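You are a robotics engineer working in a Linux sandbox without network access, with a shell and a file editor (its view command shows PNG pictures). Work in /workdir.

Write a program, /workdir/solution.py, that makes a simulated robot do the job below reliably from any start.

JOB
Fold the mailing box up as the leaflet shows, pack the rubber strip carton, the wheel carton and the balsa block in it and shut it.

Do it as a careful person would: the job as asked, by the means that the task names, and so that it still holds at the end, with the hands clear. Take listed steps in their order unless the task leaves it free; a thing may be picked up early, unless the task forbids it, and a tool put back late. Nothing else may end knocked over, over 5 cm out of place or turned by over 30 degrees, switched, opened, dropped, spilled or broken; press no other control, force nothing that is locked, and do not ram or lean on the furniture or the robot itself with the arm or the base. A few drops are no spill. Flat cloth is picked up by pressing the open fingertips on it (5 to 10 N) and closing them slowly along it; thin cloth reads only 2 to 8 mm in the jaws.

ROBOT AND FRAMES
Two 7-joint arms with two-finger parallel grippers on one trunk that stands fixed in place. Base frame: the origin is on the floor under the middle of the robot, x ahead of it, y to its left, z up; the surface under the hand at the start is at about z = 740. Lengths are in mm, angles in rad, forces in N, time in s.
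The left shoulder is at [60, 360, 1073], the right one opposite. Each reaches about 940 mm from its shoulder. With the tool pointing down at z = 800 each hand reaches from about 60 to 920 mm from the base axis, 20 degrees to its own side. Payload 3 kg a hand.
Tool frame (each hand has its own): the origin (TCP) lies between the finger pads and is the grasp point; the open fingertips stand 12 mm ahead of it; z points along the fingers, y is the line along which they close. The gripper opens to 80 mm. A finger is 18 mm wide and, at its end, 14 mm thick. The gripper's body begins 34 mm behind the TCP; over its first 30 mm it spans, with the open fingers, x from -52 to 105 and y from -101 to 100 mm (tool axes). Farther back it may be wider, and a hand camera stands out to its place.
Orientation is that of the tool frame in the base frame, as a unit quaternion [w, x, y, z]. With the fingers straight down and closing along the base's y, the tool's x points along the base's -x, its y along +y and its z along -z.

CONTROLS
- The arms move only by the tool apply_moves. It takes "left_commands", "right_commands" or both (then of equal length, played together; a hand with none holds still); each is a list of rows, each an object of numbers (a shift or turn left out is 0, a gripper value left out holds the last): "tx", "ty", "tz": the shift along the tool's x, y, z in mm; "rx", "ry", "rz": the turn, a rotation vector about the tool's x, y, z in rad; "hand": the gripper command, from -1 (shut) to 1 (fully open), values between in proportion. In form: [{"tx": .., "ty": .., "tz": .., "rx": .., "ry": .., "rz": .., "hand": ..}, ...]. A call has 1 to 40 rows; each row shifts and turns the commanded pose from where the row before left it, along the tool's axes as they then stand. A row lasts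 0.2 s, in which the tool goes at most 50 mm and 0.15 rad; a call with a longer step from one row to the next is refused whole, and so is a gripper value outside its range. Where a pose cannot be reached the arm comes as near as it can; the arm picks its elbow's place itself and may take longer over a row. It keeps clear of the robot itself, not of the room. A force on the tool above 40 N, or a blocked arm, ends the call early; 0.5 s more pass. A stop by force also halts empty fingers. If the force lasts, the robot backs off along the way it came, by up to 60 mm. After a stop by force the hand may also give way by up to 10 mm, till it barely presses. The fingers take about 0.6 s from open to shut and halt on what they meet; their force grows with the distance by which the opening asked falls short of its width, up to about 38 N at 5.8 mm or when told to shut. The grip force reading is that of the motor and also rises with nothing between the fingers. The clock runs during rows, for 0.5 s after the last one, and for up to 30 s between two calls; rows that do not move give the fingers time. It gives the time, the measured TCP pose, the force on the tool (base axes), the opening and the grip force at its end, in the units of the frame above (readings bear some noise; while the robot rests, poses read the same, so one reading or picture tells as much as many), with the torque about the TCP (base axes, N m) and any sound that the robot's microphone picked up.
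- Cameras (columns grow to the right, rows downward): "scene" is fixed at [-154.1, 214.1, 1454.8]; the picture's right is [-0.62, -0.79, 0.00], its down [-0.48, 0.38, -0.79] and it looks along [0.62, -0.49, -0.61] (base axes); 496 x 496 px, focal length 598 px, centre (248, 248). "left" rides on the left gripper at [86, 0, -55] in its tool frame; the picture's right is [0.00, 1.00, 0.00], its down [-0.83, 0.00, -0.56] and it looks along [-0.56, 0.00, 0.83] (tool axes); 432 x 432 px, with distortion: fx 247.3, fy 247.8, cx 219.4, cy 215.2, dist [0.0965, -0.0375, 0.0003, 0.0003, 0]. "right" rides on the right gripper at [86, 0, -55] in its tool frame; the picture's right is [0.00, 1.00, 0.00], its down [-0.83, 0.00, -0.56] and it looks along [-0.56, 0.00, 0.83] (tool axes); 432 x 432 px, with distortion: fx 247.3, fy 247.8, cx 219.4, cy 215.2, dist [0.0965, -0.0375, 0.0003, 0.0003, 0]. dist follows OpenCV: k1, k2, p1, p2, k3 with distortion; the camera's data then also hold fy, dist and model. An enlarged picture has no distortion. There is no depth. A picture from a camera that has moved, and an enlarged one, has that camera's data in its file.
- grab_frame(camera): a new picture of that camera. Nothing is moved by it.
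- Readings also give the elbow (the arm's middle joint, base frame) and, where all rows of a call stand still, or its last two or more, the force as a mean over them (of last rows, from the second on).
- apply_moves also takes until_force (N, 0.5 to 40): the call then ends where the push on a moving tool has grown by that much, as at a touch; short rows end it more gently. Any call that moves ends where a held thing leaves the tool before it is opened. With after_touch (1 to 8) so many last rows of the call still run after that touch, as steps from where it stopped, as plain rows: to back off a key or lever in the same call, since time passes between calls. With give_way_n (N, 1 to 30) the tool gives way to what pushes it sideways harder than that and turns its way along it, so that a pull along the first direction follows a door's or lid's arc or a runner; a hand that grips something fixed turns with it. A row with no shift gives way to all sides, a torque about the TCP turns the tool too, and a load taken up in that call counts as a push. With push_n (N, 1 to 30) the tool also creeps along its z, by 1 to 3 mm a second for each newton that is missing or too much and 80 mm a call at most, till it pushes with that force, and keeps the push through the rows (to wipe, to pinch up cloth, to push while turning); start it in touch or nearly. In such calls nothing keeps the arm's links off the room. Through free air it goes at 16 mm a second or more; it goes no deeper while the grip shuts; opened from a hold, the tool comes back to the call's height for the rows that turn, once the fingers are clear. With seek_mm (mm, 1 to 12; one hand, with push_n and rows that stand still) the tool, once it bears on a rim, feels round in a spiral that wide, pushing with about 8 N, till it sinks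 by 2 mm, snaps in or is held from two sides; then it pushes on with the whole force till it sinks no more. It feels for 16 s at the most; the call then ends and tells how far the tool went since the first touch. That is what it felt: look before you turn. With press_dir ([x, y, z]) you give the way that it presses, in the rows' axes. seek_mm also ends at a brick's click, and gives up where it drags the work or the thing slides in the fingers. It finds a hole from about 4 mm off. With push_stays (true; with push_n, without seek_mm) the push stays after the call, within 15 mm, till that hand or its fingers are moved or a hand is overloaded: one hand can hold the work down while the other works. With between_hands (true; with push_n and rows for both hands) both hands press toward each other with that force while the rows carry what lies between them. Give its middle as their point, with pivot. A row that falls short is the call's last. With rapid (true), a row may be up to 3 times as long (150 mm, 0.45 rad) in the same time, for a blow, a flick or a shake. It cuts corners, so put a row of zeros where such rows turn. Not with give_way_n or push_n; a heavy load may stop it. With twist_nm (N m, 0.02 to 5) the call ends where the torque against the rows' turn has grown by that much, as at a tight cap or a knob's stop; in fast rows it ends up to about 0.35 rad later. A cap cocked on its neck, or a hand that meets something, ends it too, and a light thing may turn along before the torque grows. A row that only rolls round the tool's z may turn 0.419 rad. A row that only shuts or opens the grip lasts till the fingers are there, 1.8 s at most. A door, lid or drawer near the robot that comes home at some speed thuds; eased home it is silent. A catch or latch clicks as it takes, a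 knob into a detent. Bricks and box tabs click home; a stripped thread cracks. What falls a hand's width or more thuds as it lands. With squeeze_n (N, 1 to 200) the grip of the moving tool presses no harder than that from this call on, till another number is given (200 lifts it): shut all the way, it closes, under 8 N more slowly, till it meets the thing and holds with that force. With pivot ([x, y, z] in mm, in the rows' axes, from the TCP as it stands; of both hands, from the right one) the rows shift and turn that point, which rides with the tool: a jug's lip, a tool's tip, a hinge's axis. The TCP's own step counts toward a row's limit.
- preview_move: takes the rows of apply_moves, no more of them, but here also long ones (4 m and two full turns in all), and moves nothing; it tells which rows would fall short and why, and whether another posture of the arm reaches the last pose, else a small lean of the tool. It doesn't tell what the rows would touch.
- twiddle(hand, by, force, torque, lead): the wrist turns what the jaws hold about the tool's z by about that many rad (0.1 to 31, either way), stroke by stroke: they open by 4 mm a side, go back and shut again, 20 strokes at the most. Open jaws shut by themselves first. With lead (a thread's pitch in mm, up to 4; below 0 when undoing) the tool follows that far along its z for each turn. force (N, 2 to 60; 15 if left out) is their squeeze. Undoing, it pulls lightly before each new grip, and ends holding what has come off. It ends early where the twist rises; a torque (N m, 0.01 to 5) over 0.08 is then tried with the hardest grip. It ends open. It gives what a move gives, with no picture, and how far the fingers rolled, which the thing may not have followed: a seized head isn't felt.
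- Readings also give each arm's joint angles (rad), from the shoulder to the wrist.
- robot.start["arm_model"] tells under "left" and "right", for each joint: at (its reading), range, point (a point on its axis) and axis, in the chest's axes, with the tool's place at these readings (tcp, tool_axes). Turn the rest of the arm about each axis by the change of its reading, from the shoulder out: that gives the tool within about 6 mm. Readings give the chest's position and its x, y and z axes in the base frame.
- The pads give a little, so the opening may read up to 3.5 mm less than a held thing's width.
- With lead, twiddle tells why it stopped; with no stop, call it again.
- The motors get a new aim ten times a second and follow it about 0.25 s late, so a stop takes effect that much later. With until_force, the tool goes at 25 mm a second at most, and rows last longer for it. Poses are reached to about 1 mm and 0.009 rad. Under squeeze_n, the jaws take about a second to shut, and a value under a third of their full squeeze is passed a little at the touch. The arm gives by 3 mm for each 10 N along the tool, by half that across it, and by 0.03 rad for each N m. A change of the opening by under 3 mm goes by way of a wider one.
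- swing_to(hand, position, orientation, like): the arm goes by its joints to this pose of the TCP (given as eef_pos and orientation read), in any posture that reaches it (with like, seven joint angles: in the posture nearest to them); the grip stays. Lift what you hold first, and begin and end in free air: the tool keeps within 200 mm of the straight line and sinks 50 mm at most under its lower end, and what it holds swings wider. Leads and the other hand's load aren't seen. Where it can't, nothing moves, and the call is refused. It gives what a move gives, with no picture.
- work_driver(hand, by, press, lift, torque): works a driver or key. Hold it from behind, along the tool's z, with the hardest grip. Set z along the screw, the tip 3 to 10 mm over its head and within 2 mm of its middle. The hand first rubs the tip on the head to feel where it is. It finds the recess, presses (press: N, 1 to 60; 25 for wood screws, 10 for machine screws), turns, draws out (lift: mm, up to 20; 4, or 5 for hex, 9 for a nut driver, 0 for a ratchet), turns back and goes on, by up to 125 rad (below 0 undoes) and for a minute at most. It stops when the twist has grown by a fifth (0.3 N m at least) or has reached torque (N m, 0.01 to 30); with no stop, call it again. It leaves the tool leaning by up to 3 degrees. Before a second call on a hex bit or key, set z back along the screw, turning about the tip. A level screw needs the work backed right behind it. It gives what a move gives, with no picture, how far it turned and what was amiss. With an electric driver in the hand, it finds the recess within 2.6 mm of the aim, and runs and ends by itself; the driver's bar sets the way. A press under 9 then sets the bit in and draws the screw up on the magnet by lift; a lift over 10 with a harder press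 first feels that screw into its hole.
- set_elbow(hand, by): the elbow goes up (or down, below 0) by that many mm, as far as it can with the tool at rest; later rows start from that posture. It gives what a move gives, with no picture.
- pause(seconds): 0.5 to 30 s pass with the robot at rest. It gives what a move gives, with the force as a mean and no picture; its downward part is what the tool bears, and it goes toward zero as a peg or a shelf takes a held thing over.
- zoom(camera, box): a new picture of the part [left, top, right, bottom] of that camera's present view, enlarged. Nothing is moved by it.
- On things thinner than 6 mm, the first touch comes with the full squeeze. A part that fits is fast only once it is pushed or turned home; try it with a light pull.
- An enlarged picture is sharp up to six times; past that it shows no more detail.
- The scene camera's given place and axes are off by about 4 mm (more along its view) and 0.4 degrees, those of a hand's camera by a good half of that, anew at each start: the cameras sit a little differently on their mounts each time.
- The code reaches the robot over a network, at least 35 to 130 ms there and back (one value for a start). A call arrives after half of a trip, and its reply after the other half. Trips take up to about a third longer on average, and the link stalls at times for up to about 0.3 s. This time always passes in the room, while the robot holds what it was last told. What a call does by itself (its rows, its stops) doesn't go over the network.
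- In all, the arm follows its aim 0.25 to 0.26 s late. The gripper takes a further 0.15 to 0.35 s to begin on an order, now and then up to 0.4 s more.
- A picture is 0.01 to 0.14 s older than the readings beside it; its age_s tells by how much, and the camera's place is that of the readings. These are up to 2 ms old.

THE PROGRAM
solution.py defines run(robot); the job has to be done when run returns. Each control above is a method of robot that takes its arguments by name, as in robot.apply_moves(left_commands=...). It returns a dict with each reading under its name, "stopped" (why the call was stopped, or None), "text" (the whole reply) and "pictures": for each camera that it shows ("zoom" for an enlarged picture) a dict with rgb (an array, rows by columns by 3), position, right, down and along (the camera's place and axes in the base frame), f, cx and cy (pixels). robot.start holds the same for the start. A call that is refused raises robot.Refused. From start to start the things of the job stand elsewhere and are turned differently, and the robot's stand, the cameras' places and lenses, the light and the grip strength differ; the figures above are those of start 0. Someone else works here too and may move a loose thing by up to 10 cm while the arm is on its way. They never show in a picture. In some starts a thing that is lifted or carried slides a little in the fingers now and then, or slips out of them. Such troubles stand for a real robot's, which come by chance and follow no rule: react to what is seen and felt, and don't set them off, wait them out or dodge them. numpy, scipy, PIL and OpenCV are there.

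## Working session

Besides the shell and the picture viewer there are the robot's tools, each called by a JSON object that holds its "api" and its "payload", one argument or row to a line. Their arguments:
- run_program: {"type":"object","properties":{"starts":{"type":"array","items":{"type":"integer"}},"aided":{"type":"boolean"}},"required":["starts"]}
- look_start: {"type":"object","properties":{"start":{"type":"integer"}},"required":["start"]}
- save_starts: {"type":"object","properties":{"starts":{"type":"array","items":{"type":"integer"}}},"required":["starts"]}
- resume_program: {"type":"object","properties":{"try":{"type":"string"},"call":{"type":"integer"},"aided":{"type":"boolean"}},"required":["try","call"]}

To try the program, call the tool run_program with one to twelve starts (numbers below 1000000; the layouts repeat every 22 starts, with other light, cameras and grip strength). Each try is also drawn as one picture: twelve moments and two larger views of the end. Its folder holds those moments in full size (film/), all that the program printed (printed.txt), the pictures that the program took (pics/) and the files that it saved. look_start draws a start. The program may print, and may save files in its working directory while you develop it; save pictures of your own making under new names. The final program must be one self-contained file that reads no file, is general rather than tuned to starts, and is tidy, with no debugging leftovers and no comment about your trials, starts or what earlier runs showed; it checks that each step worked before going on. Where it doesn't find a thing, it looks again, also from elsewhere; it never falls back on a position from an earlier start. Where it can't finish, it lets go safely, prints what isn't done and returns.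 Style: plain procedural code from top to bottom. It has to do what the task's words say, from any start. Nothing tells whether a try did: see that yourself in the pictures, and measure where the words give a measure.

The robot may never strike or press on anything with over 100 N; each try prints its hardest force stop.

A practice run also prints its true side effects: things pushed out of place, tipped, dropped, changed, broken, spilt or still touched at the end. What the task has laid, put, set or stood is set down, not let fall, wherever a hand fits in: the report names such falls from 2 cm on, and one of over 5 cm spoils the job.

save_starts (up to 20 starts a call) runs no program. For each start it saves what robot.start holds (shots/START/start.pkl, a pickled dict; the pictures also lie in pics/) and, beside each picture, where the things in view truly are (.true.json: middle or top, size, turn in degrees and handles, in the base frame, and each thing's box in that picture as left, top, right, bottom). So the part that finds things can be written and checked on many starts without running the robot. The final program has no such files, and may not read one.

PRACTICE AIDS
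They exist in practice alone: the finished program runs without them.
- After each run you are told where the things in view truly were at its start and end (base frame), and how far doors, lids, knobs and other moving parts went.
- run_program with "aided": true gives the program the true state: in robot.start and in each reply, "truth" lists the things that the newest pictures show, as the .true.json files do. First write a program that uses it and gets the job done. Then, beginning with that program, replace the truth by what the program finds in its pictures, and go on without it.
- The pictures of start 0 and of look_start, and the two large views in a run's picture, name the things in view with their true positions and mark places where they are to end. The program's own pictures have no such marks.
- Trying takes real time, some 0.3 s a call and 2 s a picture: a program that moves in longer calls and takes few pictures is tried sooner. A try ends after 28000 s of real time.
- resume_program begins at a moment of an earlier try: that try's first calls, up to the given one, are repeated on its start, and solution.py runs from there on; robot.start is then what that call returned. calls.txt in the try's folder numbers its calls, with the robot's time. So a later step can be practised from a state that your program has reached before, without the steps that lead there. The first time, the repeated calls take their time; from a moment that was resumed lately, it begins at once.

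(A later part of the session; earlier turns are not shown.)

```bash
cd /workdir/src && cat j_carry.py l_pack.py m_lid.py n_run.py
```

```text
# ---------------------------------------------------------------- holding and shifting the box

def press_options(points, cameras=(90, -90), width=20, lean=0, toward=0, height=CARD, cost=0):
    """Ways to hold the box down with the fingertips."""
    options = []
    for x, y in points:
        for camera in cameras:
            rotation = tool(camera, lean, toward)
            point = vec(x, y, height + half_width(rotation, UP))
            if map_at(S["table"], to_base(point)) > 20:
                touch = tips_at(point, rotation)
                options.append(dict(poses=[raised(touch, HOVER - point[2]), touch], point=point, rotation=rotation, width=width, cost=cost))
    return options


def press(hold, force=19):
    hand, touch = hold["hand"], tips_at(hold["point"], hold["rotation"])
    move(hand, [raised(touch, 55), raised(touch, 4)], grip=hold["width"])
    move(hand, [(2 * S["aim"][hand][0] - pose_of(hand)[0] - 6 * UP, touch[1])], step=1.3)
    bear_down(hand, force)


def pinch_option(sx, y, rotation, **more):
    point = vec(96.5 * sx, y, 23)
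    grasp = tips_at(point, rotation)
    return dict(more, poses=[raised(grasp, HOVER - 23), grasp], point=point, rotation=rotation, sx=sx)


def pinch(option):
    """Takes a side wall between the fingers. The wall comes upright, and the box shifts to suit."""
    hand, grasp = option["hand"], tips_at(option["point"], option["rotation"])
    move(hand, [raised(grasp, 50)], grip=30 if S["packed"] else 44)
    move(hand, [grasp], step=25)
    set_grip(hand, 0)
    if not 1.2 < width_of(hand) < 6:
        raise RuntimeError("the side wall is not between the fingers")


def taken_cells(names):
    """The map cells under the named things and under all that is no part of the job."""
    return np.any([draw_thing(name, S["things"][name]) for name in names] + [S["clutter"][0][1] == 0], 0)


def best_places(places, costs, now):
    """The cheapest places that differ well from each other and from the present one."""
    best = [now]
    for place in places[np.argsort(costs)]:
        if len(best) < 16 and all(np.linalg.norm((place - other) * [1, 1, 2]) > 40 for other in best):
            best.append(place)
    return best[1:]


def places_for_box():
    """Places to which the box can slide without touching anything, the handiest for the arms first."""
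    rim = np.vstack(cv2.findContours(draw_box(S["box"]), cv2.RETR_LIST, cv2.CHAIN_APPROX_NONE)[0])[::3, 0, ::-1]
    rim = to_box(np.c_[MAP_CORNER + CELL * rim, np.zeros(len(rim))])
    free = distance_from(taken_cells(S["things"]))

    def spread(points, places):
        c, s = cos(places[:, 2:]), sin(places[:, 2:])
        return places[:, None, :2] + np.dstack([c * points[:, 0] - s * points[:, 1], s * points[:, 0] + c * points[:, 1]])

    places = np.stack(np.meshgrid(np.arange(360, 680, 15.0), np.arange(-330, 300, 15.0), np.arange(-30, 91, 10.0)), -1).reshape(-1, 3)
    borne = vec((-90, -80), (90, -80), (-90, 80), (90, 80), (0, 200 if S["packed"] else -120))
    places = places[map_at(S["table"], spread(borne, places)).min(1) > 12]
    least = np.minimum(map_at(free, spread(rim, S["box"][None])) - 3, 12)
    for share in np.linspace(1, 0.1, 10):
        places = places[(map_at(free, spread(rim, S["box"] + share * (places - S["box"]))) >= least).all(1)]
    middle = spread(vec((0, 110 if S["packed"] else -30)), places)[:, 0]
    cost = (((middle - [500, 0]) / [70, 150]) ** 2).sum(1) + (places[:, 2] / 30) ** 2 + (((places - S["box"]) / [300, 300, 90]) ** 2).sum(1)
    cost += (np.maximum(40 - map_at(free, spread(rim, places)).min(1), 0) / 18) ** 2
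    cost += (np.maximum(300 - map_at(S["clutter"][-1][1], places), 0) / 30) ** 2
    cost += (np.maximum(210 - spread(rim, places)[..., 0].min(1), 0) / 20) ** 2
    return best_places(places, cost, S["box"])


def carry_options(place):
    options = []
    for sx in (sx for sx in SIDES if S["angles"][SIDES[sx]] > 60):
        for camera in (90, -90):
            option = pinch_option(sx, 28, tool(camera), spare=list(PANELS))
            option["poses"] += [tips_at(option["point"], option["rotation"], S["box"] + share * (place - S["box"])) for share in (0.5, 1)]
            options.append(option)
    return options


def carry(chosen, place):
    """Slides the box to a place by a side wall."""
    go(chosen)
    glance(chosen)
    work, start = chosen[0], S["box"]
    pinch(work)
    move(work["hand"], [tips_at(work["point"], work["rotation"], start + share * (place - start)) for share in np.linspace(0.1, 1, 10)], step=20)
    S["box"] = place.copy()
    set_grip(work["hand"], 30)
    lift(work["hand"])
    find_box()


def get_ready(options_for, *arguments):
    """Brings the hands over a step's start. Where no postures reach, the box is first shifted to where some do."""
    chosen, here = choose(*options_for(*arguments)), S["box"]
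    for place in places_for_box() if chosen is None else []:
        way = choose(carry_options(place))
        S["box"] = place
        suits = way and choose(*options_for(*arguments))
        S["box"] = here
        if suits:
            carry(way, place)
            chosen = choose(*options_for(*arguments))
            break
    go(chosen)
    return chosen


# ---------------------------------------------------------------- packing

GRASP = 7.0                 # fingertip height at which a thing is taken
CARRY = 56.0                # how far it is lifted to pass over the box's walls


def between(start, end, share):
    return start[0] + share * (end[0] - start[0]), start[1] @ Rotation.from_rotvec(share * rotation_vector(start[1].T @ end[1])).as_matrix()


def transfer_option(name, rotation, place, final, height, **more):
    """A way to take a thing with the tool turned so in the thing's frame, and to set it down at a place and level."""
    point = vec(0, 0, GRASP + half_width(rotation, UP))
    grasp, put = tips_at(point, rotation, S["things"][name]), tips_at(point + final * UP, rotation, place)
    way = [between(raised(grasp, height), raised(put, height - final), share) for share in (0, 0.33, 0.67, 1)]
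    turned = np.degrees(np.linalg.norm(rotation_vector(grasp[1].T @ put[1])))
    hover = grasp[0] + HOVER * (UP - grasp[1][:, 2] * [1, 1, 0]), grasp[1]      # back along a lean, so that the fingers hide nothing
    poses = [hover, grasp, *way, put]
    return [dict(more, poses=poses, point=point, rotation=rotation, place=place, height=height, cost=more.get("cost", 0) + turned / 10)] * int(turned < 160)


def pack_options(name):
    place = vec(*to_base(THINGS[name][1])[:2], S["box"][2] + THINGS[name][1][2])
    return sum((transfer_option(name, tool(camera), place + [0, 0, yaw], CARD, CARRY, spare=[name, "bottom"])
                for camera in (0, 180) for yaw in (0, 180)), []), None


def fetch_options(name, place):
    """Ways to move a thing on the table; the hand may lean to reach far, and may span a short thing's length."""
    cameras = [0, 180, 25, -25, 155, -155] + [90, -90] * (THINGS[name][0][0] < 72)
    return sum((transfer_option(name, tool(camera, lean, camera + 180), place, 0, 34, spare=[name], cost=lean + 20 * (camera % 180 != 0))
                for camera in cameras for lean in (0, 18, 30, 40)), []), None


def places_for_thing(name):
    """Free places near a thing, the handiest first."""
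    now = S["things"][name]
    places = now + np.stack(np.meshgrid(np.arange(-240, 241, 15), np.arange(-240, 241, 15), [-45, 0, 45]), -1).reshape(-1, 3)
    free = distance_from(taken_cells(set(S["things"]) - {name}) | draw_box(S["box"]))
    places = places[(map_at(free, places) > 55) & (map_at(S["table"], places) > 48)]
    reach = np.min([np.hypot(places[:, 0] - 60, places[:, 1] - 360 * side) for side in SIDE.values()], 0)
    cost = np.linalg.norm((places - now) * [1, 1, 0.5], axis=1) + 3 * np.maximum(reach - 720, 0)
    return best_places(places, cost + 2 * np.maximum(80 - map_at(free, places), 0) + 2 * np.maximum(150 - map_at(S["clutter"][-1][1], places), 0), now)


def transfer(name, work):
    """Takes the thing under the hovering hand and sets it down at the option's place."""
    hand, before, put = work["hand"], S["things"][name], work["poses"][-1]
    place = search_thing(name, [take_picture(hand)], before, 160, 2)
    if place is None:
        find_thing(name, [look_from(before[:2], 440, BASE)])
        raise RuntimeError(f"the {name} is not where it was")
    place[2] = before[2] + (place[2] - before[2] + 90) % 180 - 90
    S["things"][name] = place
    if np.linalg.norm(place - before) > 20:
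        raise RuntimeError(f"the {name} has moved")
    width = THINGS[name][0][int(abs(work["rotation"][1, 1]) > 0.5)]
    grasp = tips_at(work["point"], work["rotation"], place)
    move(hand, [raised(grasp, 28)], grip=min(width + 20 + 40 * abs(work["rotation"][0, 1]), 80))
    if move(hand, [grasp], step=5, until_force=5):
        raise RuntimeError(f"the fingers met something beside the {name}")
    set_grip(hand, 0)
    if abs(width_of(hand) - width + 1.5) > 4:
        raise RuntimeError(f"the {name} is not between the fingers")
    try:
        move(hand, [raised(grasp, work["height"]), work["poses"][-2]], step=30)
        move(hand, [raised(put, 14)], step=15)
    finally:
        S["things"][name] = vec(*pose_of(hand)[0][:2], place[2])
    if width_of(hand) < width - 6:
        raise RuntimeError(f"the {name} has slipped out")
    move(hand, [raised(put, -5)], step=3, until_force=3)
    set_grip(hand, min(width + 6, 80))
    lift(hand)
    S["things"][name] = work["place"]
    search_thing(name, [take_picture(hand)], work["place"], 90, 2)


def pack(name):
    """Packs a thing. One that an upright hand cannot take where it lies is first moved to a handier place."""
    here = S["things"][name]
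    for place in places_for_thing(name) if choose(*pack_options(name)) is None else []:
        way = choose(*fetch_options(name, place))
        S["things"][name] = place
        suits = way and choose(*pack_options(name))
        S["things"][name] = here
        if suits:
            go(way)
            transfer(name, way[0])
            break
    transfer(name, get_ready(pack_options, name)[0])
    del S["things"][name]
    S["packed"].append(name)


# ---------------------------------------------------------------- the lid

def on_lid(back, slope, along):
    """A point (y, z) of the lid's outer face, with the back wall at an angle and the lid at a slope to the table."""
    return vec(79, 1.5) + 45 * heading(back)[:2] + along * heading(slope)[:2] + 1.5 * heading(slope - 90)[:2]


def on_flap(slope, flap):
    """The point of the flap's outer face at which it is pushed, with the back wall upright."""
    return vec(79, 46.5) + 148 * heading(slope)[:2] + 25 * heading(slope + flap)[:2] + 1.5 * heading(slope + flap - 90)[:2]


def finger_pose(option, y, z, lean):
    """An open hand that leans away from the box, with the near corners of its fingertips at a point (y, z)."""
    away = option["away"]
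    return tips_at(vec(option["at"], y + away * 9 * cos(lean), z - 9 * sin(lean)), turn(heading(180), away * lean) @ option["rotation"])


def lid_options():
    """One hand works the lid with one finger while the rest of it passes beside the box; the other is at the front wall."""
    works = [dict(at=125 * sx, away=1, pair=sx, rotation=tool(camera), spare=list(PANELS)) for sx in SIDES for camera in (90, -90)]
    holds = [dict(at=25 * sx, away=-1, pair=sx, rotation=tool(-90), spare=list(PANELS)) for sx in SIDES]
    for work in works:
        ways = (305, HOVER, 0), (305, 21, 0), (230, 110, 0), (155, 150, 0), (300, 55, 25), (215, 90, 25), (124, 122, 25), (126, 9, 25), (40, 53, 25)
        work["poses"] = [finger_pose(work, *way) for way in ways]
    for hold in holds:
        hold["poses"] = [finger_pose(hold, *way) for way in ((-110, HOVER, 40), (-80.5, 39, 40), (-116, 90, 15), (-66, 55, 15))]
    return works, holds


def raise_lid(work):
    """Lifts the lid by its flap, gets behind it, swings it upright and then raises the back wall by their crease."""
    hand = work["hand"]

    def round_crease(ways):
        return [finger_pose(work, 124 + radius * cos(angle), 1.5 + radius * sin(angle), lean) for radius, angle, lean in ways]

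    move(hand, [finger_pose(work, 305, 21, 0)], grip=80)
    move(hand, round_crease([(166, 7.3, 0), (153, 9.5, 0)]), step=6, rest=2)
    S["angles"]["lid"] = max(S["angles"]["lid"], 25.0)
    move(hand, round_crease([(152, angle, 0) for angle in (15, 25, 35, 45, 55, 65, 78)]), step=12, rest=3)
    move(hand, round_crease([(156, 60, 0), (170, 40, 0), (200, 25, 15), (190, 16, 25)]), step=25)
    move(hand, round_crease([(125, angle, 25) for angle in (18, 30, 45)] + [(124, 60, 25), (123, 75, 25), (122, 89, 25)]), step=12, rest=3)
    move(hand, [finger_pose(work, y, z, 25) for y, z in ((123, 70), (126, 30), (130, 9.5))], step=15)
    bite = 0                                    # the finger lifts the crease by friction, so it has to bear on it
    for y in np.arange(126, 112, -2.5):
        move(hand, [finger_pose(work, y, 9.5, 25)], step=3, rest=3)
        if force_on(hand)[1] > 4:
            bite = 126 - y
            break
    S["angles"].update({"back wall": 50.0, "lid": 45.0})
    arc = (8, 86, 1), (20, 86, 1), (35, 88, 0.9), (50, 98, 0.7), (65, 113, 0.5), (82, 130, 0.4)
    move(hand, [finger_pose(work, *on_lid(back, slope, 8) - [share * bite, 0], 25) for back, slope, share in arc], step=5, rest=3)
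    move(hand, [finger_pose(work, y, z, 25) for y, z in ((100, 50), (120, 42), (122, 70))], step=12)


def shut_lid():
    """Brings the lid over, tucks its flap in behind the inner wall and presses it home."""
    chosen = work, hold = get_ready(lid_options)
    hand, other = work["hand"], hold["hand"]
    glance(chosen)
    move(other, [finger_pose(hold, -92, 39, 40)], grip=80)
    move(other, [finger_pose(hold, -80.5, 39, 40)], step=4)
    raise_lid(work)
    shapes = (47, 93), (65, 112), (80, 127), (90, 139), (90, 150), (90, 160)
    move(hand, [finger_pose(work, *on_lid(back, slope, 35), 25) for back, slope in shapes], step=5, rest=4)
    if not 1.5 < np.linalg.norm(force_on(hand)) < 14:
        raise RuntimeError("the lid does not come over")
    move(other, [finger_pose(hold, -110, 42, 40), finger_pose(hold, -116, 90, 15), finger_pose(hold, *on_flap(160, 40), 15)], step=20)
    move(other, [finger_pose(hold, *on_flap(160, flap), 15) for flap in (60, 75, 90)], step=4)
    move(hand, [finger_pose(work, *on_lid(90, 165, 35), 25)], step=4)
    move(other, [finger_pose(hold, *on_flap(slope, 108), 15) for slope in (161, 167)], step=3, rest=2)
    move(hand, [finger_pose(work, *on_lid(90, 174, 35), 25)], step=3)
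    move(other, [finger_pose(hold, -82, 60, 15), finger_pose(hold, -110, 75, 25), hold["poses"][0]], step=15)
    bear_down(hand, 13)
    home = tips_of(hand)[2] < 53.5
    lift(hand, 200)
    picture = look_from(vec(0, 0), 420)
    fit_box([picture])
    colours, shown = from_above(picture, to_base(grid_points((-70, -55), (36, 28), CELL, 48 - TABLE)))
    if not home or not shown.any() or (colours[shown][:, 0] > -0.22).mean() > 0.05:     # the things or the table still show
        raise RuntimeError("the lid does not stay shut")
    S["angles"].update({"back wall": 90.0, "lid": 90.0, "flap": 90.0})


# ---------------------------------------------------------------- the job

def job_steps():
    """The steps in the leaflet's order; the side that the arms reach where the blank lies comes first."""
    sides = sorted(SIDES.values(), key=lambda name: choose(*fold_options(name)) is None)
    return ([(f"fold up the {name}", stand_up, name, 151, 78) for name in sides]
            + [(f"fold in the {name}", stand_up, name, 156 + 6 * sy, 80 + 2 * sy) for (_, sy), name in EARS.items()]
            + [("roll in the front wall", roll_front_wall)]
            + [(f"pack the {name}", pack, name) for name in THINGS]
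            + [(f"crease the {name}", stand_up, name, 160, 87) for name in WINGS.values()]
            + [("crease the flap", stand_up, "flap", 100, 42), ("shut the lid", shut_lid)])


def attempt(title, step, *arguments):
    """Does a step, and after a mishap backs off, looks again and repeats it. Tells whether it got done."""
    S["tried"] = []
    for failures in range(7):
        S["failures"] = failures
        try:
            if failures:
                back_off()
                if step is not survey:
                    find_box()
            step(*arguments)
            return True
        except (RuntimeError, S["robot"].Refused) as mishap:
            print(f"{title}: {mishap}")
    return False


def withdraw():
    back_off()
    go(choose([{"poses": [PARK["left"]], "hand": "left"}]))


def run(robot):
    S.update(robot=robot, readings=dict(robot.start), clicks=0, box=None, things={}, packed=[], tried=[],
             angles=dict.fromkeys(PANELS, 0.0), mounts={hand: np.zeros(6) for hand in SIDE}, clutter=[(275, np.zeros(MAP_SHAPE))])
    S["aim"] = {hand: pose_of(hand) for hand in SIDE}
    steps = job_steps() if attempt("find the box and the things", survey) else [("the whole job", None)]
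    while steps and steps[0][1] and attempt(*steps[0]):
        steps.pop(0)
    try:
        withdraw()
    except (RuntimeError, robot.Refused) as mishap:
        print(f"withdraw the hands: {mishap}")
    print("Not done: " + ", ".join(title for title, *_ in steps) if steps else "The box is packed and shut.")
```

```bash
cd /workdir/src && cat f_see.py g_find.py h_things.py
```

```text
# ---------------------------------------------------------------- pictures

def prepare(picture, hand, joints):
    """Adds what the searches need: colours relative to the table's wood, and the arms that may hide things."""
    rgb = cv2.GaussianBlur(picture["rgb"].astype(np.float32), (0, 0), 0.6)
    red, green, blue = np.moveaxis(np.log(rgb + 8), 2, 0)
    if (rgb[..., 1] > 250).mean() > 0.4:        # over-exposed: only blue still tells wood from card
        green = np.where((rgb[..., 1] > 248) & (rgb[..., 2] < 246), blue + 0.3, green)
    red = np.where(rgb[..., 0] > 248, np.maximum(red, green + 0.62 * (green - blue)), red)
    colours = np.dstack([red - blue, green - (red + blue) / 2, green])      # warmth, greenness, brightness
    woody = colours[(colours[..., 0] > 0.25) & (colours[..., 0] < 0.8) & (abs(colours[..., 1] - 0.05) < 0.1)]
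    wood = vec(0.5, 0.06, 5.1)
    if len(woody) > 2000:
        paleness = woody[:, 1] + 0.1 * woody[:, 2]      # the floor is darker and redder than the table
        wood = np.median(woody[paleness > np.percentile(paleness, 55)], 0)
    arms = [np.c_[balls_of(arm, joints[arm]), BALLS[:, 4] + 6][BALL_LINK < (6 if arm == hand else 8)] for arm in SIDE]
    return dict(picture, hand=hand, rgb=rgb, colours=(colours - wood).astype(np.float32), arms=np.vstack(arms),
                axes=np.column_stack([picture["right"], picture["down"], picture["along"]]))


def take_picture(hand):
    return prepare(call("grab_frame", camera=hand)["pictures"][hand], hand, {arm: joints_of(arm) for arm in SIDE})


def project(picture, points, mount=None):
    """Pixels of points in the base frame, allowing for how the camera sits on its mount."""
    mount = S["mounts"][picture["hand"]] if mount is None else mount
    rays = ((points - picture["position"]) @ picture["axes"] - mount[:3]) @ Rotation.from_rotvec(mount[3:], degrees=True).as_matrix()
    x, y = np.clip(np.moveaxis(rays[..., :2] / np.maximum(rays[..., 2:], 1), -1, 0), -1.2, 1.2)
    k1, k2, p1, p2, k3 = picture["dist"]
    r2 = x * x + y * y
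    grown = 1 + r2 * (k1 + r2 * (k2 + r2 * k3))
    return np.stack([picture["cx"] + picture["f"] * (x * grown + 2 * p1 * x * y + p2 * (r2 + 2 * x * x)),
                     picture["cy"] + picture["fy"] * (y * grown + p1 * (r2 + 2 * y * y) + 2 * p2 * x * y)], -1)


def in_view(picture, points):
    """Which points the picture shows above its own fingers and past the arms."""
    pixels = project(picture, points)
    shown = (pixels.min(-1) > 3) & (pixels[..., 0] < picture["rgb"].shape[1] - 4) & (pixels[..., 1] < picture["cy"] + 0.23 * picture["fy"])
    rays = points - picture["position"]
    length = np.linalg.norm(rays, axis=-1)
    for ball in picture["arms"]:
        centre = ball[:3] - picture["position"]
        along = rays @ centre / length
        shown &= (centre @ centre - along ** 2 > ball[3] ** 2) | (along < 0) | (along > length + ball[3])
    return shown


def sample(image, pixels):
    pixels = pixels.astype(np.float32)
    return cv2.remap(image, pixels[..., 0], pixels[..., 1], cv2.INTER_LINEAR, borderMode=cv2.BORDER_REPLICATE)


def grid_points(corner, shape, cell, height):
    x, y = np.meshgrid(corner[0] + cell * np.arange(shape[0]), corner[1] + cell * np.arange(shape[1]), indexing="ij")
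    return np.dstack([x, y, np.full(shape, TABLE + height)])


def from_above(picture, points):
    """The picture's colours at a grid of points, and which of them it shows."""
    return sample(picture["colours"], project(picture, points)), in_view(picture, points)


def is_card(colours):
    return (colours[..., 0] < -0.22) & (colours[..., 0] > -0.75) & (abs(colours[..., 1] + 0.06) < 0.09) & (colours[..., 2] > -0.35)


def is_wood(colours):
    return (abs(colours[..., 0]) < 0.17) & (abs(colours[..., 1]) < 0.04) & (abs(colours[..., 2] + 0.15) < 0.45)


def is_floor(colours):
    return colours @ [-0.1, 1, 0.04] < -0.02


def to_cells(points):
    """Map cells of points, as OpenCV draws them."""
    return np.round((points[..., 1::-1] - MAP_CORNER[::-1]) / CELL).astype(np.int32)


def draw_box(place):
    """The map cells under the box as it is folded now."""
    drawn = np.zeros(MAP_SHAPE, np.uint8)
    for name, (rotation, shift) in panel_frames(S["angles"]).items():
        corners = np.c_[PANELS[name][3], np.zeros(len(PANELS[name][3]))] @ rotation.T + shift
        cv2.fillPoly(drawn, [to_cells(to_base(corners, place))], 1)
    return drawn


def grown(mask, by):
    size = 2 * int(abs(by) / CELL) + 1
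    return (cv2.dilate if by > 0 else cv2.erode)(mask.astype(np.uint8), cv2.getStructuringElement(cv2.MORPH_ELLIPSE, (size, size)))


# ---------------------------------------------------------------- finding the box

def search_box(pictures):
    """The place at which the box's outline best matches the card seen from above."""
    points = grid_points(MAP_CORNER, MAP_SHAPE, CELL, CARD)
    votes, views = np.zeros(MAP_SHAPE), np.zeros(MAP_SHAPE)
    for picture in pictures:
        colours, shown = from_above(picture, points)
        votes += shown * (2.0 * is_card(colours) - 1)
        views += shown
    card = (votes / np.maximum(views, 1)).astype(np.float32)
    middle, best = MAP_CORNER + 100 * CELL, (-np.inf, None)
    for yaw in range(-180, 180, 4):
        drawn = draw_box((*middle, yaw))[:201, :201]
        ring = grown(drawn, 24) - grown(drawn, 4)
        match = cv2.filter2D(card, -1, (drawn / drawn.sum() - ring / ring.sum()).astype(np.float32), borderType=cv2.BORDER_CONSTANT)
        if match.max() > best[0]:
            best = match.max(), vec(*(MAP_CORNER + CELL * vec(*np.unravel_index(match.argmax(), MAP_SHAPE))), yaw)
    return best[1]


def along_edge(start, end, spacing=7.0):
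    count = int(np.linalg.norm(end - start) / spacing)
    return start + (np.arange(count)[:, None] + 1) / (count + 1) * (end - start)


def top_edge(name, angles):
    """Points along the cut edge that is uppermost when a panel stands, and the direction of that edge."""
    start, end = (vec(*corner, CARD / 2) for corner in PANELS[name][3][TOP_EDGE[name]:][:2])
    rotation, shift = panel_frames(angles)[name]
    return along_edge(start, end, np.linalg.norm(end - start) / 14) @ rotation.T + shift, rotation @ (end - start)


def box_edges():
    """Points on the box's sharp edges, each with the edge's direction and the way out of the card.

    A flat panel shows as a bright rim against the table. The cut edge of a standing one and the slots for
    the tabs show as dark lines, which have no way out.
    """
    rows = []
    flat = [name for name in PANELS if lies_flat(name)]
    for name in flat:
        corners = np.c_[PANELS[name][3], np.full(len(PANELS[name][3]), CARD)]
        for start, end in zip(corners, np.roll(corners, -1, 0)):
            out = np.cross(end - start, UP) / np.linalg.norm(end - start)
            out *= np.sign(out @ (start - corners.mean(0)))
            for point in along_edge(start, end):
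                beside = [other for other in PANELS if inside(PANELS[other][3], point + 5 * out)]
                if not beside or all(other in EARS.values() and other not in flat and PANELS[other][0] != name for other in beside):
                    rows.append([point - 0.6 * out, end - start, out])
    covered = [ear for (_, sy), ear in EARS.items() if S["angles"]["inner wall" if sy < 0 else "lid"]]
    for name in TOP_EDGE:
        if 60 < S["angles"][name] < 120 and name not in covered and (PANELS[name][0] != "lid" or "lid" in flat):
            points, direction = top_edge(name, S["angles"])
            rows += [[point, direction, np.zeros(3)] for point in points]
    if S["angles"]["inner wall"] > 60:
        rows += [[point, heading(0), heading(-90)] for point in along_edge(vec(-85, -80.5, 47.5), vec(85, -80.5, 47.5), 5)]
    else:
        rows += [[vec(sx * x, -72.8, 2), heading(0), np.zeros(3)] for sx in SIDES for x in range(39, 69, 4)]
    return np.array(rows)


def unhidden(picture, points):
    """Which points of the box's frame no standing panel or arm hides."""
    shown = in_view(picture, to_base(points))
    for name, (rotation, shift) in panel_frames(S["angles"]).items():
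        if not lies_flat(name):
            eye, flat = (to_box(picture["position"]) - shift) @ rotation - CARD / 2 * UP, (points - shift) @ rotation - CARD / 2 * UP
            share = eye[2] / (eye[2] - flat[:, 2] + 1e-9)
            shown &= ~((share > 0) & (share < 0.97) & inside(PANELS[name][3], eye + share[:, None] * (flat - eye)))
    return shown


def across_edge(picture, points, directions):
    """The pixels of edge points and the picture's direction across the edge at each."""
    pixels = project(picture, points)
    along = project(picture, points + directions / np.linalg.norm(directions, axis=-1, keepdims=True)) - pixels
    return pixels, along[:, ::-1] * [1, -1] / (np.linalg.norm(along, axis=1, keepdims=True) + 1e-9)


def brown_line(picture, pixels, across, offsets):
    """How much darker and browner than its neighbours the picture is at offsets across an edge."""
    spread = max(2.0, 0.018 * picture["f"] * 180 / (picture["position"][2] - TABLE))
    left, middle, right = (sample(picture["colours"], pixels[:, None] + (offsets + aside)[:, None] * across[:, None])
                           for aside in (-spread, 0, spread))
    darker = (0.6 * np.minimum(left, right) + 0.4 * np.maximum(left, right) - middle)[..., 2]
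    browner = [1.5 * (middle - beside)[..., 0] for beside in (left, right)]
    return np.clip(darker, np.minimum(*browner), np.maximum(*browner))


def match_edges(picture, edges, reach):
    """Looks across each edge for where it truly is. Gives the points found, their pixels and directions across."""
    edges = edges[unhidden(picture, edges[:, 0]) & unhidden(picture, edges[:, 0] + 5 * edges[:, 2])]
    if len(edges) == 0:
        return np.zeros((0, 3)), np.zeros((0, 2)), np.zeros((0, 2)), 0
    points = to_base(edges[:, 0])
    pixels, across = across_edge(picture, points, edges[:, 1] @ frame()[1].T)
    outward = ((project(picture, to_base(edges[:, 0] + edges[:, 2])) - pixels) * across).sum(1)
    across *= np.where(outward < 0, -1, 1)[:, None]
    offsets = np.arange(-reach, reach + 0.1, 0.25)
    within, beyond = (sample(picture["rgb"][..., 2], pixels[:, None] + (offsets + aside)[:, None] * across[:, None]) for aside in (-1, 1))
    rim = (within - beyond) / (within.max(1, keepdims=True) + 10)
    strength = np.where(edges[:, 2].any(1)[:, None], rim, brown_line(picture, pixels, across, offsets) / 2)
    found = strength.max(1) > 0.04
    best = offsets[(strength * (1 - 0.3 * (offsets / reach) ** 2)).argmax(1)]
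    return edges[found, 0], (pixels + best[:, None] * across)[found], across[found], len(edges)


def fit_box(pictures, slack=10.0, calibrate=False):
    """Fits the box's place to the edges in pictures, and with calibrate the cameras' mounts too.

    The slack is how far off the place may be. Tells whether enough of the edges were found where they should be.
    """
    edges, before = box_edges(), S["box"].copy()
    mount_slack = np.tile([1.25, 1.25, 1.25, 0.125, 0.125, 0.125], 2)

    def misses(values):
        mounts = dict(zip(SIDE, values[3:].reshape(2, 6))) if calibrate else S["mounts"]
        return np.concatenate([((project(picture, to_base(points, values[:3]), mounts[picture["hand"]]) - pixels) * across).sum(1)
                               for picture, (points, pixels, across, _) in zip(pictures, matches)])

    def weighted(values):
        return np.r_[misses(values) * weights, (values[:3] - before) * [1, 1, 2.5] / slack, values[3:] / mount_slack[:len(values) - 3]]

    values = np.r_[S["box"], S["mounts"]["left"], S["mounts"]["right"]] if calibrate else S["box"].copy()
    for reach in (12, 8, 5, 3, 2) if slack > 5 else (5, 3, 2):
        matches = [match_edges(picture, edges, reach) for picture in pictures]
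        for _ in range(2):
            weights = 1 / np.sqrt(1 + (misses(values) / (0.35 * reach)) ** 2)
            values = least_squares(weighted, values, method="lm").x
        S["box"] = values[:3]
        if calibrate:
            S["mounts"] = dict(zip(SIDE, values[3:].reshape(2, 6)))
    close, looked_for = (abs(misses(values)) < 1.3).sum(), sum(match[3] for match in matches)
    S["fit"] = int(close), looked_for
    if close >= max(4 * slack, 0.5 * looked_for):
        return True
    S["box"] = before
    return False


def standing_angle(picture, name):
    """The angle at which a panel's cut edge shows best, or 0 if the panel does not stand."""
    angles, scores = np.arange(-30 if name in EARS.values() else 35, 120, 1.0), []
    for angle in angles:
        points, direction = top_edge(name, dict(S["angles"], **{name: angle}))
        pixels, across = across_edge(picture, to_base(points), frame()[1] @ direction)
        darkness = brown_line(picture, pixels, across, np.zeros(1))[:, 0][in_view(picture, to_base(points))]
        scores.append(np.clip(darkness, -0.1, 0.6).mean() if len(darkness) >= 5 else -0.1)
    scores = np.convolve(scores, [0.25, 0.5, 0.25], "same")
    S["score"] = scores.max()
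    return max(angles[scores.argmax()], 0.0) if scores.max() > 0.06 else 0.0



# ---------------------------------------------------------------- finding the things and the free table

def shares_of(pictures, points, tests):
    """For each colour test, its mean over the pictures that show a grid point. Nearer pictures count more."""
    sums, total = np.zeros((len(tests), *points.shape[:2])), np.zeros(points.shape[:2])
    for picture in pictures:
        colours, shown = from_above(picture, points)
        weight = shown * (500 / np.linalg.norm(points - picture["position"], axis=-1)) ** 4
        sums += [weight * test(colours) for test in tests]
        total += weight
    return (sums / np.maximum(total, 1e-9)).astype(np.float32)


def own_colour(name, colours, cell):
    """How much each colour is like a carton's printed band, or like balsa."""
    warmth, greenness, brightness = np.moveaxis(colours, -1, 0)
    tint = greenness - 0.15 * warmth            # zero for the table, for white card and for any blend of them
    if name == "balsa block":                   # paler than the wood around it, which may lie in a hand's shadow
        pale, wood = brightness - greenness - warmth / 2, is_wood(colours).astype(np.float32)
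        pale -= cv2.GaussianBlur(pale * wood, (0, 0), 40 / cell) / (cv2.GaussianBlur(wood, (0, 0), 40 / cell) + 0.05)
        return np.clip(pale / 0.16, 0, 1) * (warmth > -0.29) * (greenness > -0.035) * (tint < 0.08)
    return np.clip(tint / (0.1 if name == "rubber strip carton" else -0.1) - 0.2, 0, 1) * (warmth > -0.55)


def search_thing(name, pictures, middle, reach, cell):
    """The place (x, y, yaw) at which a thing's top face shows best, or None if nothing looks like it."""
    length, width, height = THINGS[name][0]
    corner = middle[:2] - reach
    points = grid_points(corner, [int(2 * reach / cell)] * 2, cell, height)
    own, card, wood = shares_of(pictures, points, [lambda colours: own_colour(name, colours, cell), is_card, is_wood])
    if name != "balsa block":                   # a wide patch of the colour belongs to something else
        own *= 1 - grown(grown(own > 0.5, -32 * CELL / cell), 44 * CELL / cell)
    else:                                       # the block's dark sides count with the table
        wood = cv2.morphologyEx(wood, cv2.MORPH_CLOSE, np.ones([2 * int(11 / cell) + 1] * 2))
    ground = np.maximum(wood, card * map_at(grown(draw_box(S["box"]), 20), points))
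    offsets = np.dstack(np.meshgrid(*[cell * np.arange(-int(56 / cell), int(56 / cell) + 1)] * 2, indexing="ij"))
    best = 0, None
    for yaw in np.arange(0, 180 if name == "balsa block" else 360, 2 * cell):
        x, y = np.moveaxis(offsets @ turn(UP, yaw)[:2, :2], -1, 0)
        past_end, past_side = abs(x) - length / 2, abs(y) - width / 2
        face = np.clip(0.5 - np.maximum(past_end, past_side) / cell, 0, 1)
        ends, sides = ((one > 1) & (one < 10) & (other < 0) for one, other in ((past_end, past_side), (past_side, past_end)))
        if name == "balsa block":
            around, parts = np.maximum(ground - own, 0), [(own, face), (own, face)]
        else:
            band, margin = (face * np.clip(0.5 + (sign * y - width / 4) / cell, 0, 1) for sign in (1, -1))
            around, parts = np.maximum(ground, 0.6 * own), [(own, band), (card, margin), (np.maximum(card, own), face)]
        parts += [(np.sqrt(around), strip & (axis * sign > 0)) for strip, axis in ((ends, x), (sides, y)) for sign in (1, -1)]
        match = np.prod([cv2.filter2D(image, -1, (part / part.sum()).astype(np.float32), borderType=cv2.BORDER_CONSTANT)
                         for image, part in parts], 0)
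        if match.max() > best[0]:
            best = match.max(), vec(*corner + cell * vec(*np.unravel_index(match.argmax(), match.shape)), yaw)
    S["score"] = best[0]
    return best[1] if best[0] > 0.13 else None


def draw_thing(name, place):
    drawn = np.zeros(MAP_SHAPE, np.uint8)
    corners = vec((1, 1, 0), (1, -1, 0), (-1, -1, 0), (-1, 1, 0)) * THINGS[name][0] / 2
    return cv2.fillPoly(drawn, [to_cells(to_base(corners, place))], 1)


def distance_from(mask):
    return CELL * cv2.distanceTransform(1 - mask.astype(np.uint8), cv2.DIST_L2, 5)


def map_table(pictures):
    """Maps where the table is bare, where other things lie on it and where the tall leaflets stand."""
    points = grid_points(MAP_CORNER, MAP_SHAPE, CELL, 0)
    wood, card, floor, seen = shares_of(pictures, points, [is_wood, is_card, is_floor, lambda colours: 1])
    ours = grown(draw_box(S["box"]), 8)
    for name, place in S["things"].items():
        ours |= grown(draw_thing(name, place), 16)
    tabletop = np.where(ours, 0, wood * (1 - floor) - floor)
    best = -np.inf, None
    for azimuth in range(-60, 61):                  # the front edge is the line that best parts table from floor
        ahead = np.clip(points @ heading(azimuth) / CELL, 0, 200).astype(int)
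        step = np.correlate(np.bincount(ahead.ravel(), tabletop.ravel()), [-1] * 5 + [1] * 5)[25:120]
        if step.max() > best[0]:
            best = step.max(), ahead >= step.argmax() + 30
    behind_edge = grown(best[1], -8) > 0
    bare = grown(grown((wood > 0.25) | (ours > 0), 8), -8) > 0
    tall = grown(grown(grown((card > 0.5) & (ours == 0), 12), -56), 52) & ~bare
    tall |= grown(tall, 200) & (seen < 0.5)
    strewn = grown(grown(~bare & behind_edge, -8), 8)
    S["table"] = distance_from(1 - grown(grown(bare & best[1] & (grown(floor * (1 - ours) > 0.6, -4) == 0), -24), 24))
    S["clutter"] = [(42, distance_from(strewn)), (110, distance_from(grown(strewn, -64))), (275, distance_from(tall))]
```

```bash
cd /workdir/src && cat i_look.py x_dev.py lg ed.py dry.sh dry.py fake.py; ls /workdir/runs /workdir/dev /workdir/start0/pics
```

```text
# ---------------------------------------------------------------- looking

BASE = (0, 0, 0)            # the place whose frame has the base's axes


def view_option(point, camera, height, place=None, **more):
    """The pose in which a hand's camera looks down from a height above a point."""
    rotation = tool(camera, 21, camera + 180)
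    return dict(more, rotation=rotation, point=point, poses=[tips_at(vec(*point, height) - rotation @ vec(86, 0, -55 - TIP), rotation, place)])


def look_from(point, height, place=None, cameras=(90, -90, 0, 180), **more):
    """A picture from above a point, or from as near to it as an arm comes."""
    for aside in (0, 70, 140, 220, 300):
        chosen = choose([view_option(point + aside * heading(azimuth)[:2], camera, height, place, **more)
                         for camera in cameras for azimuth in (range(0, 360, 60) if aside else [0])])
        if chosen:
            break
    go(chosen)
    return take_picture(chosen[0]["hand"])


def look_over_table(ahead):
    """Two pictures from high up that together show the table."""
    go(choose([view_option((ahead, 230), 90, 560, BASE, hand="left")], [view_option((ahead, -270), -90, 560, BASE, hand="right")]))
    return [take_picture(hand) for hand in SIDE]


def find_thing(name, pictures):
    """Finds a thing in the pictures, or else in new ones from other places, which join them."""
    for point in ((450, -450), (700, -250), (700, 50), (450, -100), (450, 300), None):
        place = search_thing(name, pictures, vec(640, -120), 600, CELL)
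        if place is not None:
            S["things"][name] = place
            return
        if point is None:
            raise RuntimeError(f"the {name} is not to be seen")
        pictures.append(look_from(point, 440, BASE))


def survey():
    """Finds the flat blank and the things, calibrates the hand cameras on the blank and maps the table."""
    for hand in SIDE:
        lift(hand, 340)
    pictures = look_over_table(560 - 50 * (S["failures"] % 3))
    S["box"] = search_box(pictures)
    pictures += [look_from(vec(0, 90), 440, cameras=[90], hand="left"), look_from(vec(0, 210), 440, cameras=[0, 180], hand="left"),
                 look_from(vec(0, -70), 440, cameras=[-90], hand="right"), look_from(vec(0, -230), 440, cameras=[0, 180], hand="right")]
    S["box"] = search_box(pictures[2:])
    if not fit_box(pictures[2:], calibrate=True):
        S["box"] = None
        raise RuntimeError("the box is not to be seen")
    for name in THINGS:
        find_thing(name, pictures)
    pictures.append(look_from(np.mean(list(S["things"].values()), 0)[:2], 500, BASE))
    for name in THINGS:
        find_thing(name, pictures)
    map_table(pictures)


def shows_all_of(picture, place):
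    return in_view(picture, to_base([50 * heading(azimuth) + 27 * UP for azimuth in range(0, 360, 45)], place)).all()


def find_box():
    """Finds the box again from above, and the things that lie around it. Gives the picture."""
    pictures = [look_from(vec(0, 0 if S["angles"]["lid"] else 120 if S["packed"] else 45), 420)]
    if not fit_box(pictures):
        before = S["box"]
        pictures.append(look_from(vec(0, 0 if S["packed"] else 150), 500))
        S["box"] = search_box(pictures)
        if np.linalg.norm((S["box"] - before) * [1, 1, 3]) > 220 or not fit_box(pictures):
            S["box"] = before
            raise RuntimeError("the box is not to be seen")
    for name, place in S["things"].items():
        seen = search_thing(name, pictures, place, 170, CELL) if shows_all_of(pictures[0], place) else None
        if seen is not None and shows_all_of(pictures[0], seen):
            S["things"][name] = seen
    return pictures[0]


def glance(options):
    """Checks the box's place from where the hands hover."""
    if not fit_box([take_picture(option["hand"]) for option in options if "rotation" in option], slack=1.0):
        raise RuntimeError("the box is not where it was")


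# ================================================================ development overlay
import pickle, base64, zlib, time, traceback
np.set_printoptions(precision=1, suppress=True, linewidth=200)
D = dict(n=0, T={}, pics=[], step=0, verbose=True, resume=None, stop=None)
SH = {'left side': 'LS', 'right side': 'RS', 'left front ear': 'LF', 'right front ear': 'RF', 'left back ear': 'LB', 'right back ear': 'RB',
      'front wall': 'FW', 'wall top': 'WT', 'inner wall': 'IW', 'back wall': 'BW', 'lid': 'LID', 'left lid wing': 'LW', 'right lid wing': 'RW', 'lid flap': 'FL'}
def log(*a):
    D.setdefault('log', []).append(f"[{D['n']} {S['readings']['t']:.0f}s] " + ' '.join(str(x) for x in a))
    open('log.txt', 'a').write(D['log'][-1] + '\n')
def angs():
    return ' '.join(f"{v}{D['T']['mailing box ' + k]['now']:.0f}" for k, v in SH.items() if 'mailing box ' + k in D['T'] and abs(D['T']['mailing box ' + k]['now']) > 1.5)
def boxerr():
    t = D['T'].get('mailing box')
    if t is None or S['box'] is None: return ''
    return f"box off {to_box(t['centre'])[:2]} yaw {t['yaw'] - S['box'][2]:.1f} z {t['centre'][2] - 741:.0f} tilt {t['tilt']}"
def short(o): return o['hand'][0] + (str(round(np.degrees(np.arctan2(*o['rotation'][1::-1, 0])))) + (f"@{o['at']}" if 'at' in o else '') + (f"@{o['point'][0]:.0f},{o['point'][1]:.0f}" if 'point' in o else '') if 'rotation' in o else '-')
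_call = call
def call(control, **a):
    try: r = _call(control, **a)
    except S['robot'].Refused as e:
        log('REFUSED', control, str(e)[:200]); raise
    D['n'] += 1
    for t in r.get('truth') or []: D['T'][t['name']] = t
    if r['stopped']: log('STOP', control, r['stopped'][:110])
    for line in r['text'].split('\n'):
        if 'heard' in line: log('SOUND', line[:100])
    if D['verbose'] and control in ('apply_moves', 'pause') and S['box'] is not None:
        h = next((k[:-9] for k in a if k.endswith('_commands')), D.get('h', 'left')); D['h'] = h
        log('   .', h[0], 'tips', tips_of(h), 'F', force_on(h), f'w {width_of(h):.1f}', '| other F', force_on(OTHER[h]), '|', angs(), '|', boxerr())
    return r
_take = take_picture
def take_picture(hand):
    p = dict(call("grab_frame", camera=hand)["pictures"][hand]); j = {arm: joints_of(arm) for arm in SIDE}
    D['pics'].append(dict(p, hand=hand, joints=j, n=D['n'], T=dict(D['T']), box=None if S['box'] is None else S['box'].copy(), angles=dict(S['angles']), mounts=dict(S['mounts']), things=dict(S['things'])))
    return prepare(p, hand, j)
_go = go
def go(options):
    if options: log('go', *[short(o) for o in options])
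    _go(options)
_fit = fit_box
def fit_box(pictures, **k):
    before = S['box'].copy(); ok = _fit(pictures, **k); log('fit', ok, S['fit'], 'moved', S['box'] - before, boxerr()); return ok
_sa = standing_angle
def standing_angle(picture, name):
    a = _sa(picture, name); log('angle', name, a, f"score {S['score']:.2f}", '|', angs()); return a
_st = search_thing
def search_thing(name, pictures, middle, reach, cell):
    p = _st(name, pictures, middle, reach, cell); t = D['T'].get(name)
    if p is not None or reach != 170: log('thing', name, p, f"score {S['score']:.2f}", '' if t is None or p is None else f"err {p[:2] - t['centre'][:2]} {(p[2] - t['yaw'] + 90) % 180 - 90:.0f}"); return p
_carry = carry
def carry(chosen, place):
    log('CARRY', S['box'], place); _carry(chosen, place)
_attempt = attempt
def attempt(title, step, *a):
    if D['stop'] is not None and D['step'] >= D['stop']: return False
    log('=====', D['step'], title); t0 = time.process_time()
    ok = _attempt(title, step, *a); D['step'] += 1
    log('done' if ok else 'FAILED', title, f'cpu {time.process_time() - t0:.0f}', angs(), boxerr())
    pickle.dump(dict(S={k: v for k, v in S.items() if k not in ('robot', 'readings')}, n=D['n'], step=D['step'], T=D['T'], done=D.setdefault('done', []) + [title]), open(f"state{D['step']:02d}.pkl", 'wb'))
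    D['done'].append(title)
    if step is survey: pickle.dump(dict(pics=D['pics'], T=D['T']), open('survey.pkl', 'wb'))
    return ok
_print = print
def print(*a):
    log('PRINT', *a); _print(f"[{D['n']}]", str(a[0])[:130] if 'Traceback' not in str(a[0]) and 'line' not in str(a[0]) else a[0], *a[1:])
_run = run
def run(robot):
    for t in robot.start.get('truth') or []: D['T'][t['name']] = t
    try:
        if D['resume'] is None: _run(robot)
        else:
            st = pickle.loads(zlib.decompress(base64.b64decode(D['resume'])))
            S.update(st['S'], tried=[], robot=robot, readings=dict(robot.start)); D.update(n=st['n'], step=st['step'], T=st['T'], done=st['done'])
            if 'experiment' in globals(): experiment()
            else:
                steps = [s for s in job_steps() if s[0] not in D['done']]
                while steps and attempt(*steps[0]): steps.pop(0)
                withdraw(); print('left:', [s[0] for s in steps])
    except Exception:
        print(traceback.format_exc()[-900:])
    pickle.dump(D['pics'], open('pics.pkl', 'wb'))
    _print('t', S['readings']['t'], angs())
#!/bin/sh
# lg RUN FROM TO [width] [sed-expr to drop]: compact log between call numbers; angles only when changed
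python3 - "$@" <<'P'
import sys,re
run,a,b=sys.argv[1],int(sys.argv[2]),int(sys.argv[3]); w=int(sys.argv[4]) if len(sys.argv)>4 else 170
last={}
for l in open(f'/workdir/runs/{run}/log.txt'):
    m=re.match(r'\[(\d+) \d+s\]',l)
    if not m or not a<=int(m[1])<=b: continue
    l=m[1]+l[m.end():].rstrip()
    for x,y in (('box off',''),('other F','o'),(' tilt 0',''),(' z 0',''),(' z 1',''),(' . ',' '),(' tips','')): l=l.replace(x,y)
    if ' F [' in l:
        def f(m):
            if last.get(m[1])==m[2]: return ''
            last[m[1]]=m[2]; return m[0]
        l=re.sub(r'\b(LS|RS|LF|RF|LB|RB|FW|WT|IW|BW|LID|LW|RW|FL)(-?\d+)',f,l)
        l=re.sub(r'-?\d+\.\d*',lambda m:str(round(float(m[0]))) ,l) if w!=171 else l
    print(re.sub(r' +',' ',l).replace('[ ','[').replace(' ]',']')[:w])
P
def sub(f,a,b):
    f='/workdir/src/'+f; s=open(f).read(); assert s.count(a)==1,(f,a,s.count(a)); open(f,'w').write(s.replace(a,b))
def cut(f,a,b,new):
    f='/workdir/src/'+f; s=open(f).read(); i=s.index(a); j=len(s) if b is None else s.index(b,i); open(f,'w').write(s[:i]+new+s[j:])
cd /workdir/src; export OMP_NUM_THREADS=1 OPENBLAS_NUM_THREADS=1; (python3 dry.py $1 > /tmp/d1.txt 2>&1 &  python3 dry.py $2 > /tmp/d2.txt 2>&1; wait); cat /tmp/d1.txt /tmp/d2.txt
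import sys,time; sys.path.insert(0,'/workdir/src')
exec(open('/workdir/src/vt.py').read())
def go(c):
    if c is None: raise RuntimeError('infeasible')
def carry(way,place): print('\n    carry',way[0]['hand'][0],way[0]['sx'],place,end=' '); S['box']=place
def transfer(name,w):
    if w['height']<50: print('\n    fetch',S['things'][name],w['place'],short(w),w['cost'].round(),end=' ')
    S['things'][name]=w['place']
def short(o): return o['hand'][0]+str(round(np.degrees(np.arctan2(*o['rotation'][1::-1,0]))))+(f"@{o['at']}" if 'at' in o else '')+(f"@{o['point'][1]:.0f}" if 'point' in o else '') if 'rotation' in o else '-'
for n in [int(a) for a in sys.argv[1:]] or LAY:
    d=load(n); S['box']=d['box']; t0=time.time()
    for name in THINGS:
        t=d['T'][name]; S['things'][name]=vec(*t['centre'][:2],t['yaw'])
    map_table(d['P']); print('\n==',n,S['box'],end=' ')
    for title,step,*a in job_steps():
        f={stand_up:fold_options,roll_front_wall:roll_options,pack:pack_options,shut_lid:lid_options}[step]
        if f is None: continue
        if step is pack:
            try: pack(*a); print(a[0][:2],end=' | ')
            except RuntimeError: print('\n    FAIL',title,S['things'].pop(a[0]),end=' '); S['packed'].append(a[0])
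            continue
        try: w,h=get_ready(f,*a[:1]); print(''.join(x[0] for x in title.split()[-3:] if x not in('the','up','in')),short(w),short(h),end=' | ')
        except RuntimeError: print('\n    FAIL',title,S['things'].get(a[0]) if a else '',end=' ')
        if step is stand_up: S['angles'][a[0]]=a[1]
        if step is pack: del S['things'][a[0]]; S['packed'].append(a[0])
        if step is roll_front_wall: S["angles"].update({"front wall": 89.0, "wall top": 87.0, "inner wall": 94.0})
    print(round(time.time()-t0),'s',flush=True)
# a kinematic stand-in for the robot, to try planning offline
import sys; sys.path.insert(0,'/workdir/dev')
from truths import *
class Fake:
    class Refused(Exception): pass
    def __init__(s,n,ns):
        s.start=start(n); s.ns=ns; s.r={k:v for k,v in s.start.items() if k!='pictures'}; s.start['truth']=list(truth(n).values()); s.n=0; s.log=[]
    def put(s,h,q):
        ns=s.ns; F=ns['link_frames'](h,q)[7]; x,y,z,w=ns['Rotation'].from_matrix(F[:3,:3]).as_quat()
        s.r.update({h+'_joint angles':list(q),h+'_eef_pos':list(F[:3,3]),h+'_orientation':[w,x,y,z]})
    def rep(s): return dict(s.r,stopped=None,text='',pictures={'left':{},'right':{}})
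    def swing_to(s,hand,position,orientation,like): s.put(hand,np.array(like)); s.log.append(hand[0]); s.r['t']+=2; return s.rep()
    def grab_frame(s,camera): return s.rep()
    def apply_moves(s,**k):
        ns=s.ns
        for h in ('left','right'):
            q=np.array(s.r[h+'_joint angles']); F=ns['link_frames'](h,q)[7]; p,R=F[:3,3],F[:3,:3]
            for row in k.get(h+'_commands',[]):
                p=p+R@[row.get(a,0) for a in('tx','ty','tz')]; R=R@ns['Rotation'].from_rotvec([row.get(a,0) for a in('rx','ry','rz')]).as_matrix(); q,ok=ns['joints_for'](h,(p,R),q); s.r['t']+=0.2
                if not ok: print('unreached',h,p)
            s.put(h,q)
        return s.rep()
/workdir/dev:
arm.py
body.py
e1.py
e10.py
e11.py
e12.py
e13.py
e14.py
e15.py
e16.py
e17.py
e18.py
e2.py
e3.py
e4.py
e5.py
e6.py
e7.py
e8.py
e9.py
kin.py
lib0.py
lib1.py
mk
mont.py
p
plan.py
truths.py

/workdir/runs:
003_start16
004_start9
005_start9
006_start9
007_start9
008_start9
009_start9
010_start9
011_start9
012_start9
013_start9
014_start9
015_start9
016_start9
017_start9
018_start9
019_start9
020_start9
021_start11
021_start9
022_start9
023_start9
024_start9
025_start9
026_start9
027_start9
028_start9
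029_start9
030_start9
031_start9
032_start9
033_start9
034_start9
035_start9
036_start9
037_start9
038_start9
039_start9
040_start9
041_start9
042_start9
043_start0
043_start17
043_start9
044_start1
044_start10
044_start11
044_start2
044_start3
044_start4
044_start5
044_start6
044_start7
044_start8
047_start0
047_start1
047_start9
048_start0
048_start13
048_start9
049_start0
049_start13
049_start2
049_start3
049_start9
050_start13
051_start13
052_start13
053_start13
054_start13
055_start13
056_start13
057_start13
058_start0
058_start12
058_start13
058_start14
058_start15
058_start16
058_start17
058_start18
058_start19
058_start2
058_start20
058_start21
059_start18
060_start18
061_start18

/workdir/start0/pics:
000_left.json
000_left.png
000_right.json
000_right.png
000_scene.json
000_scene.png
```

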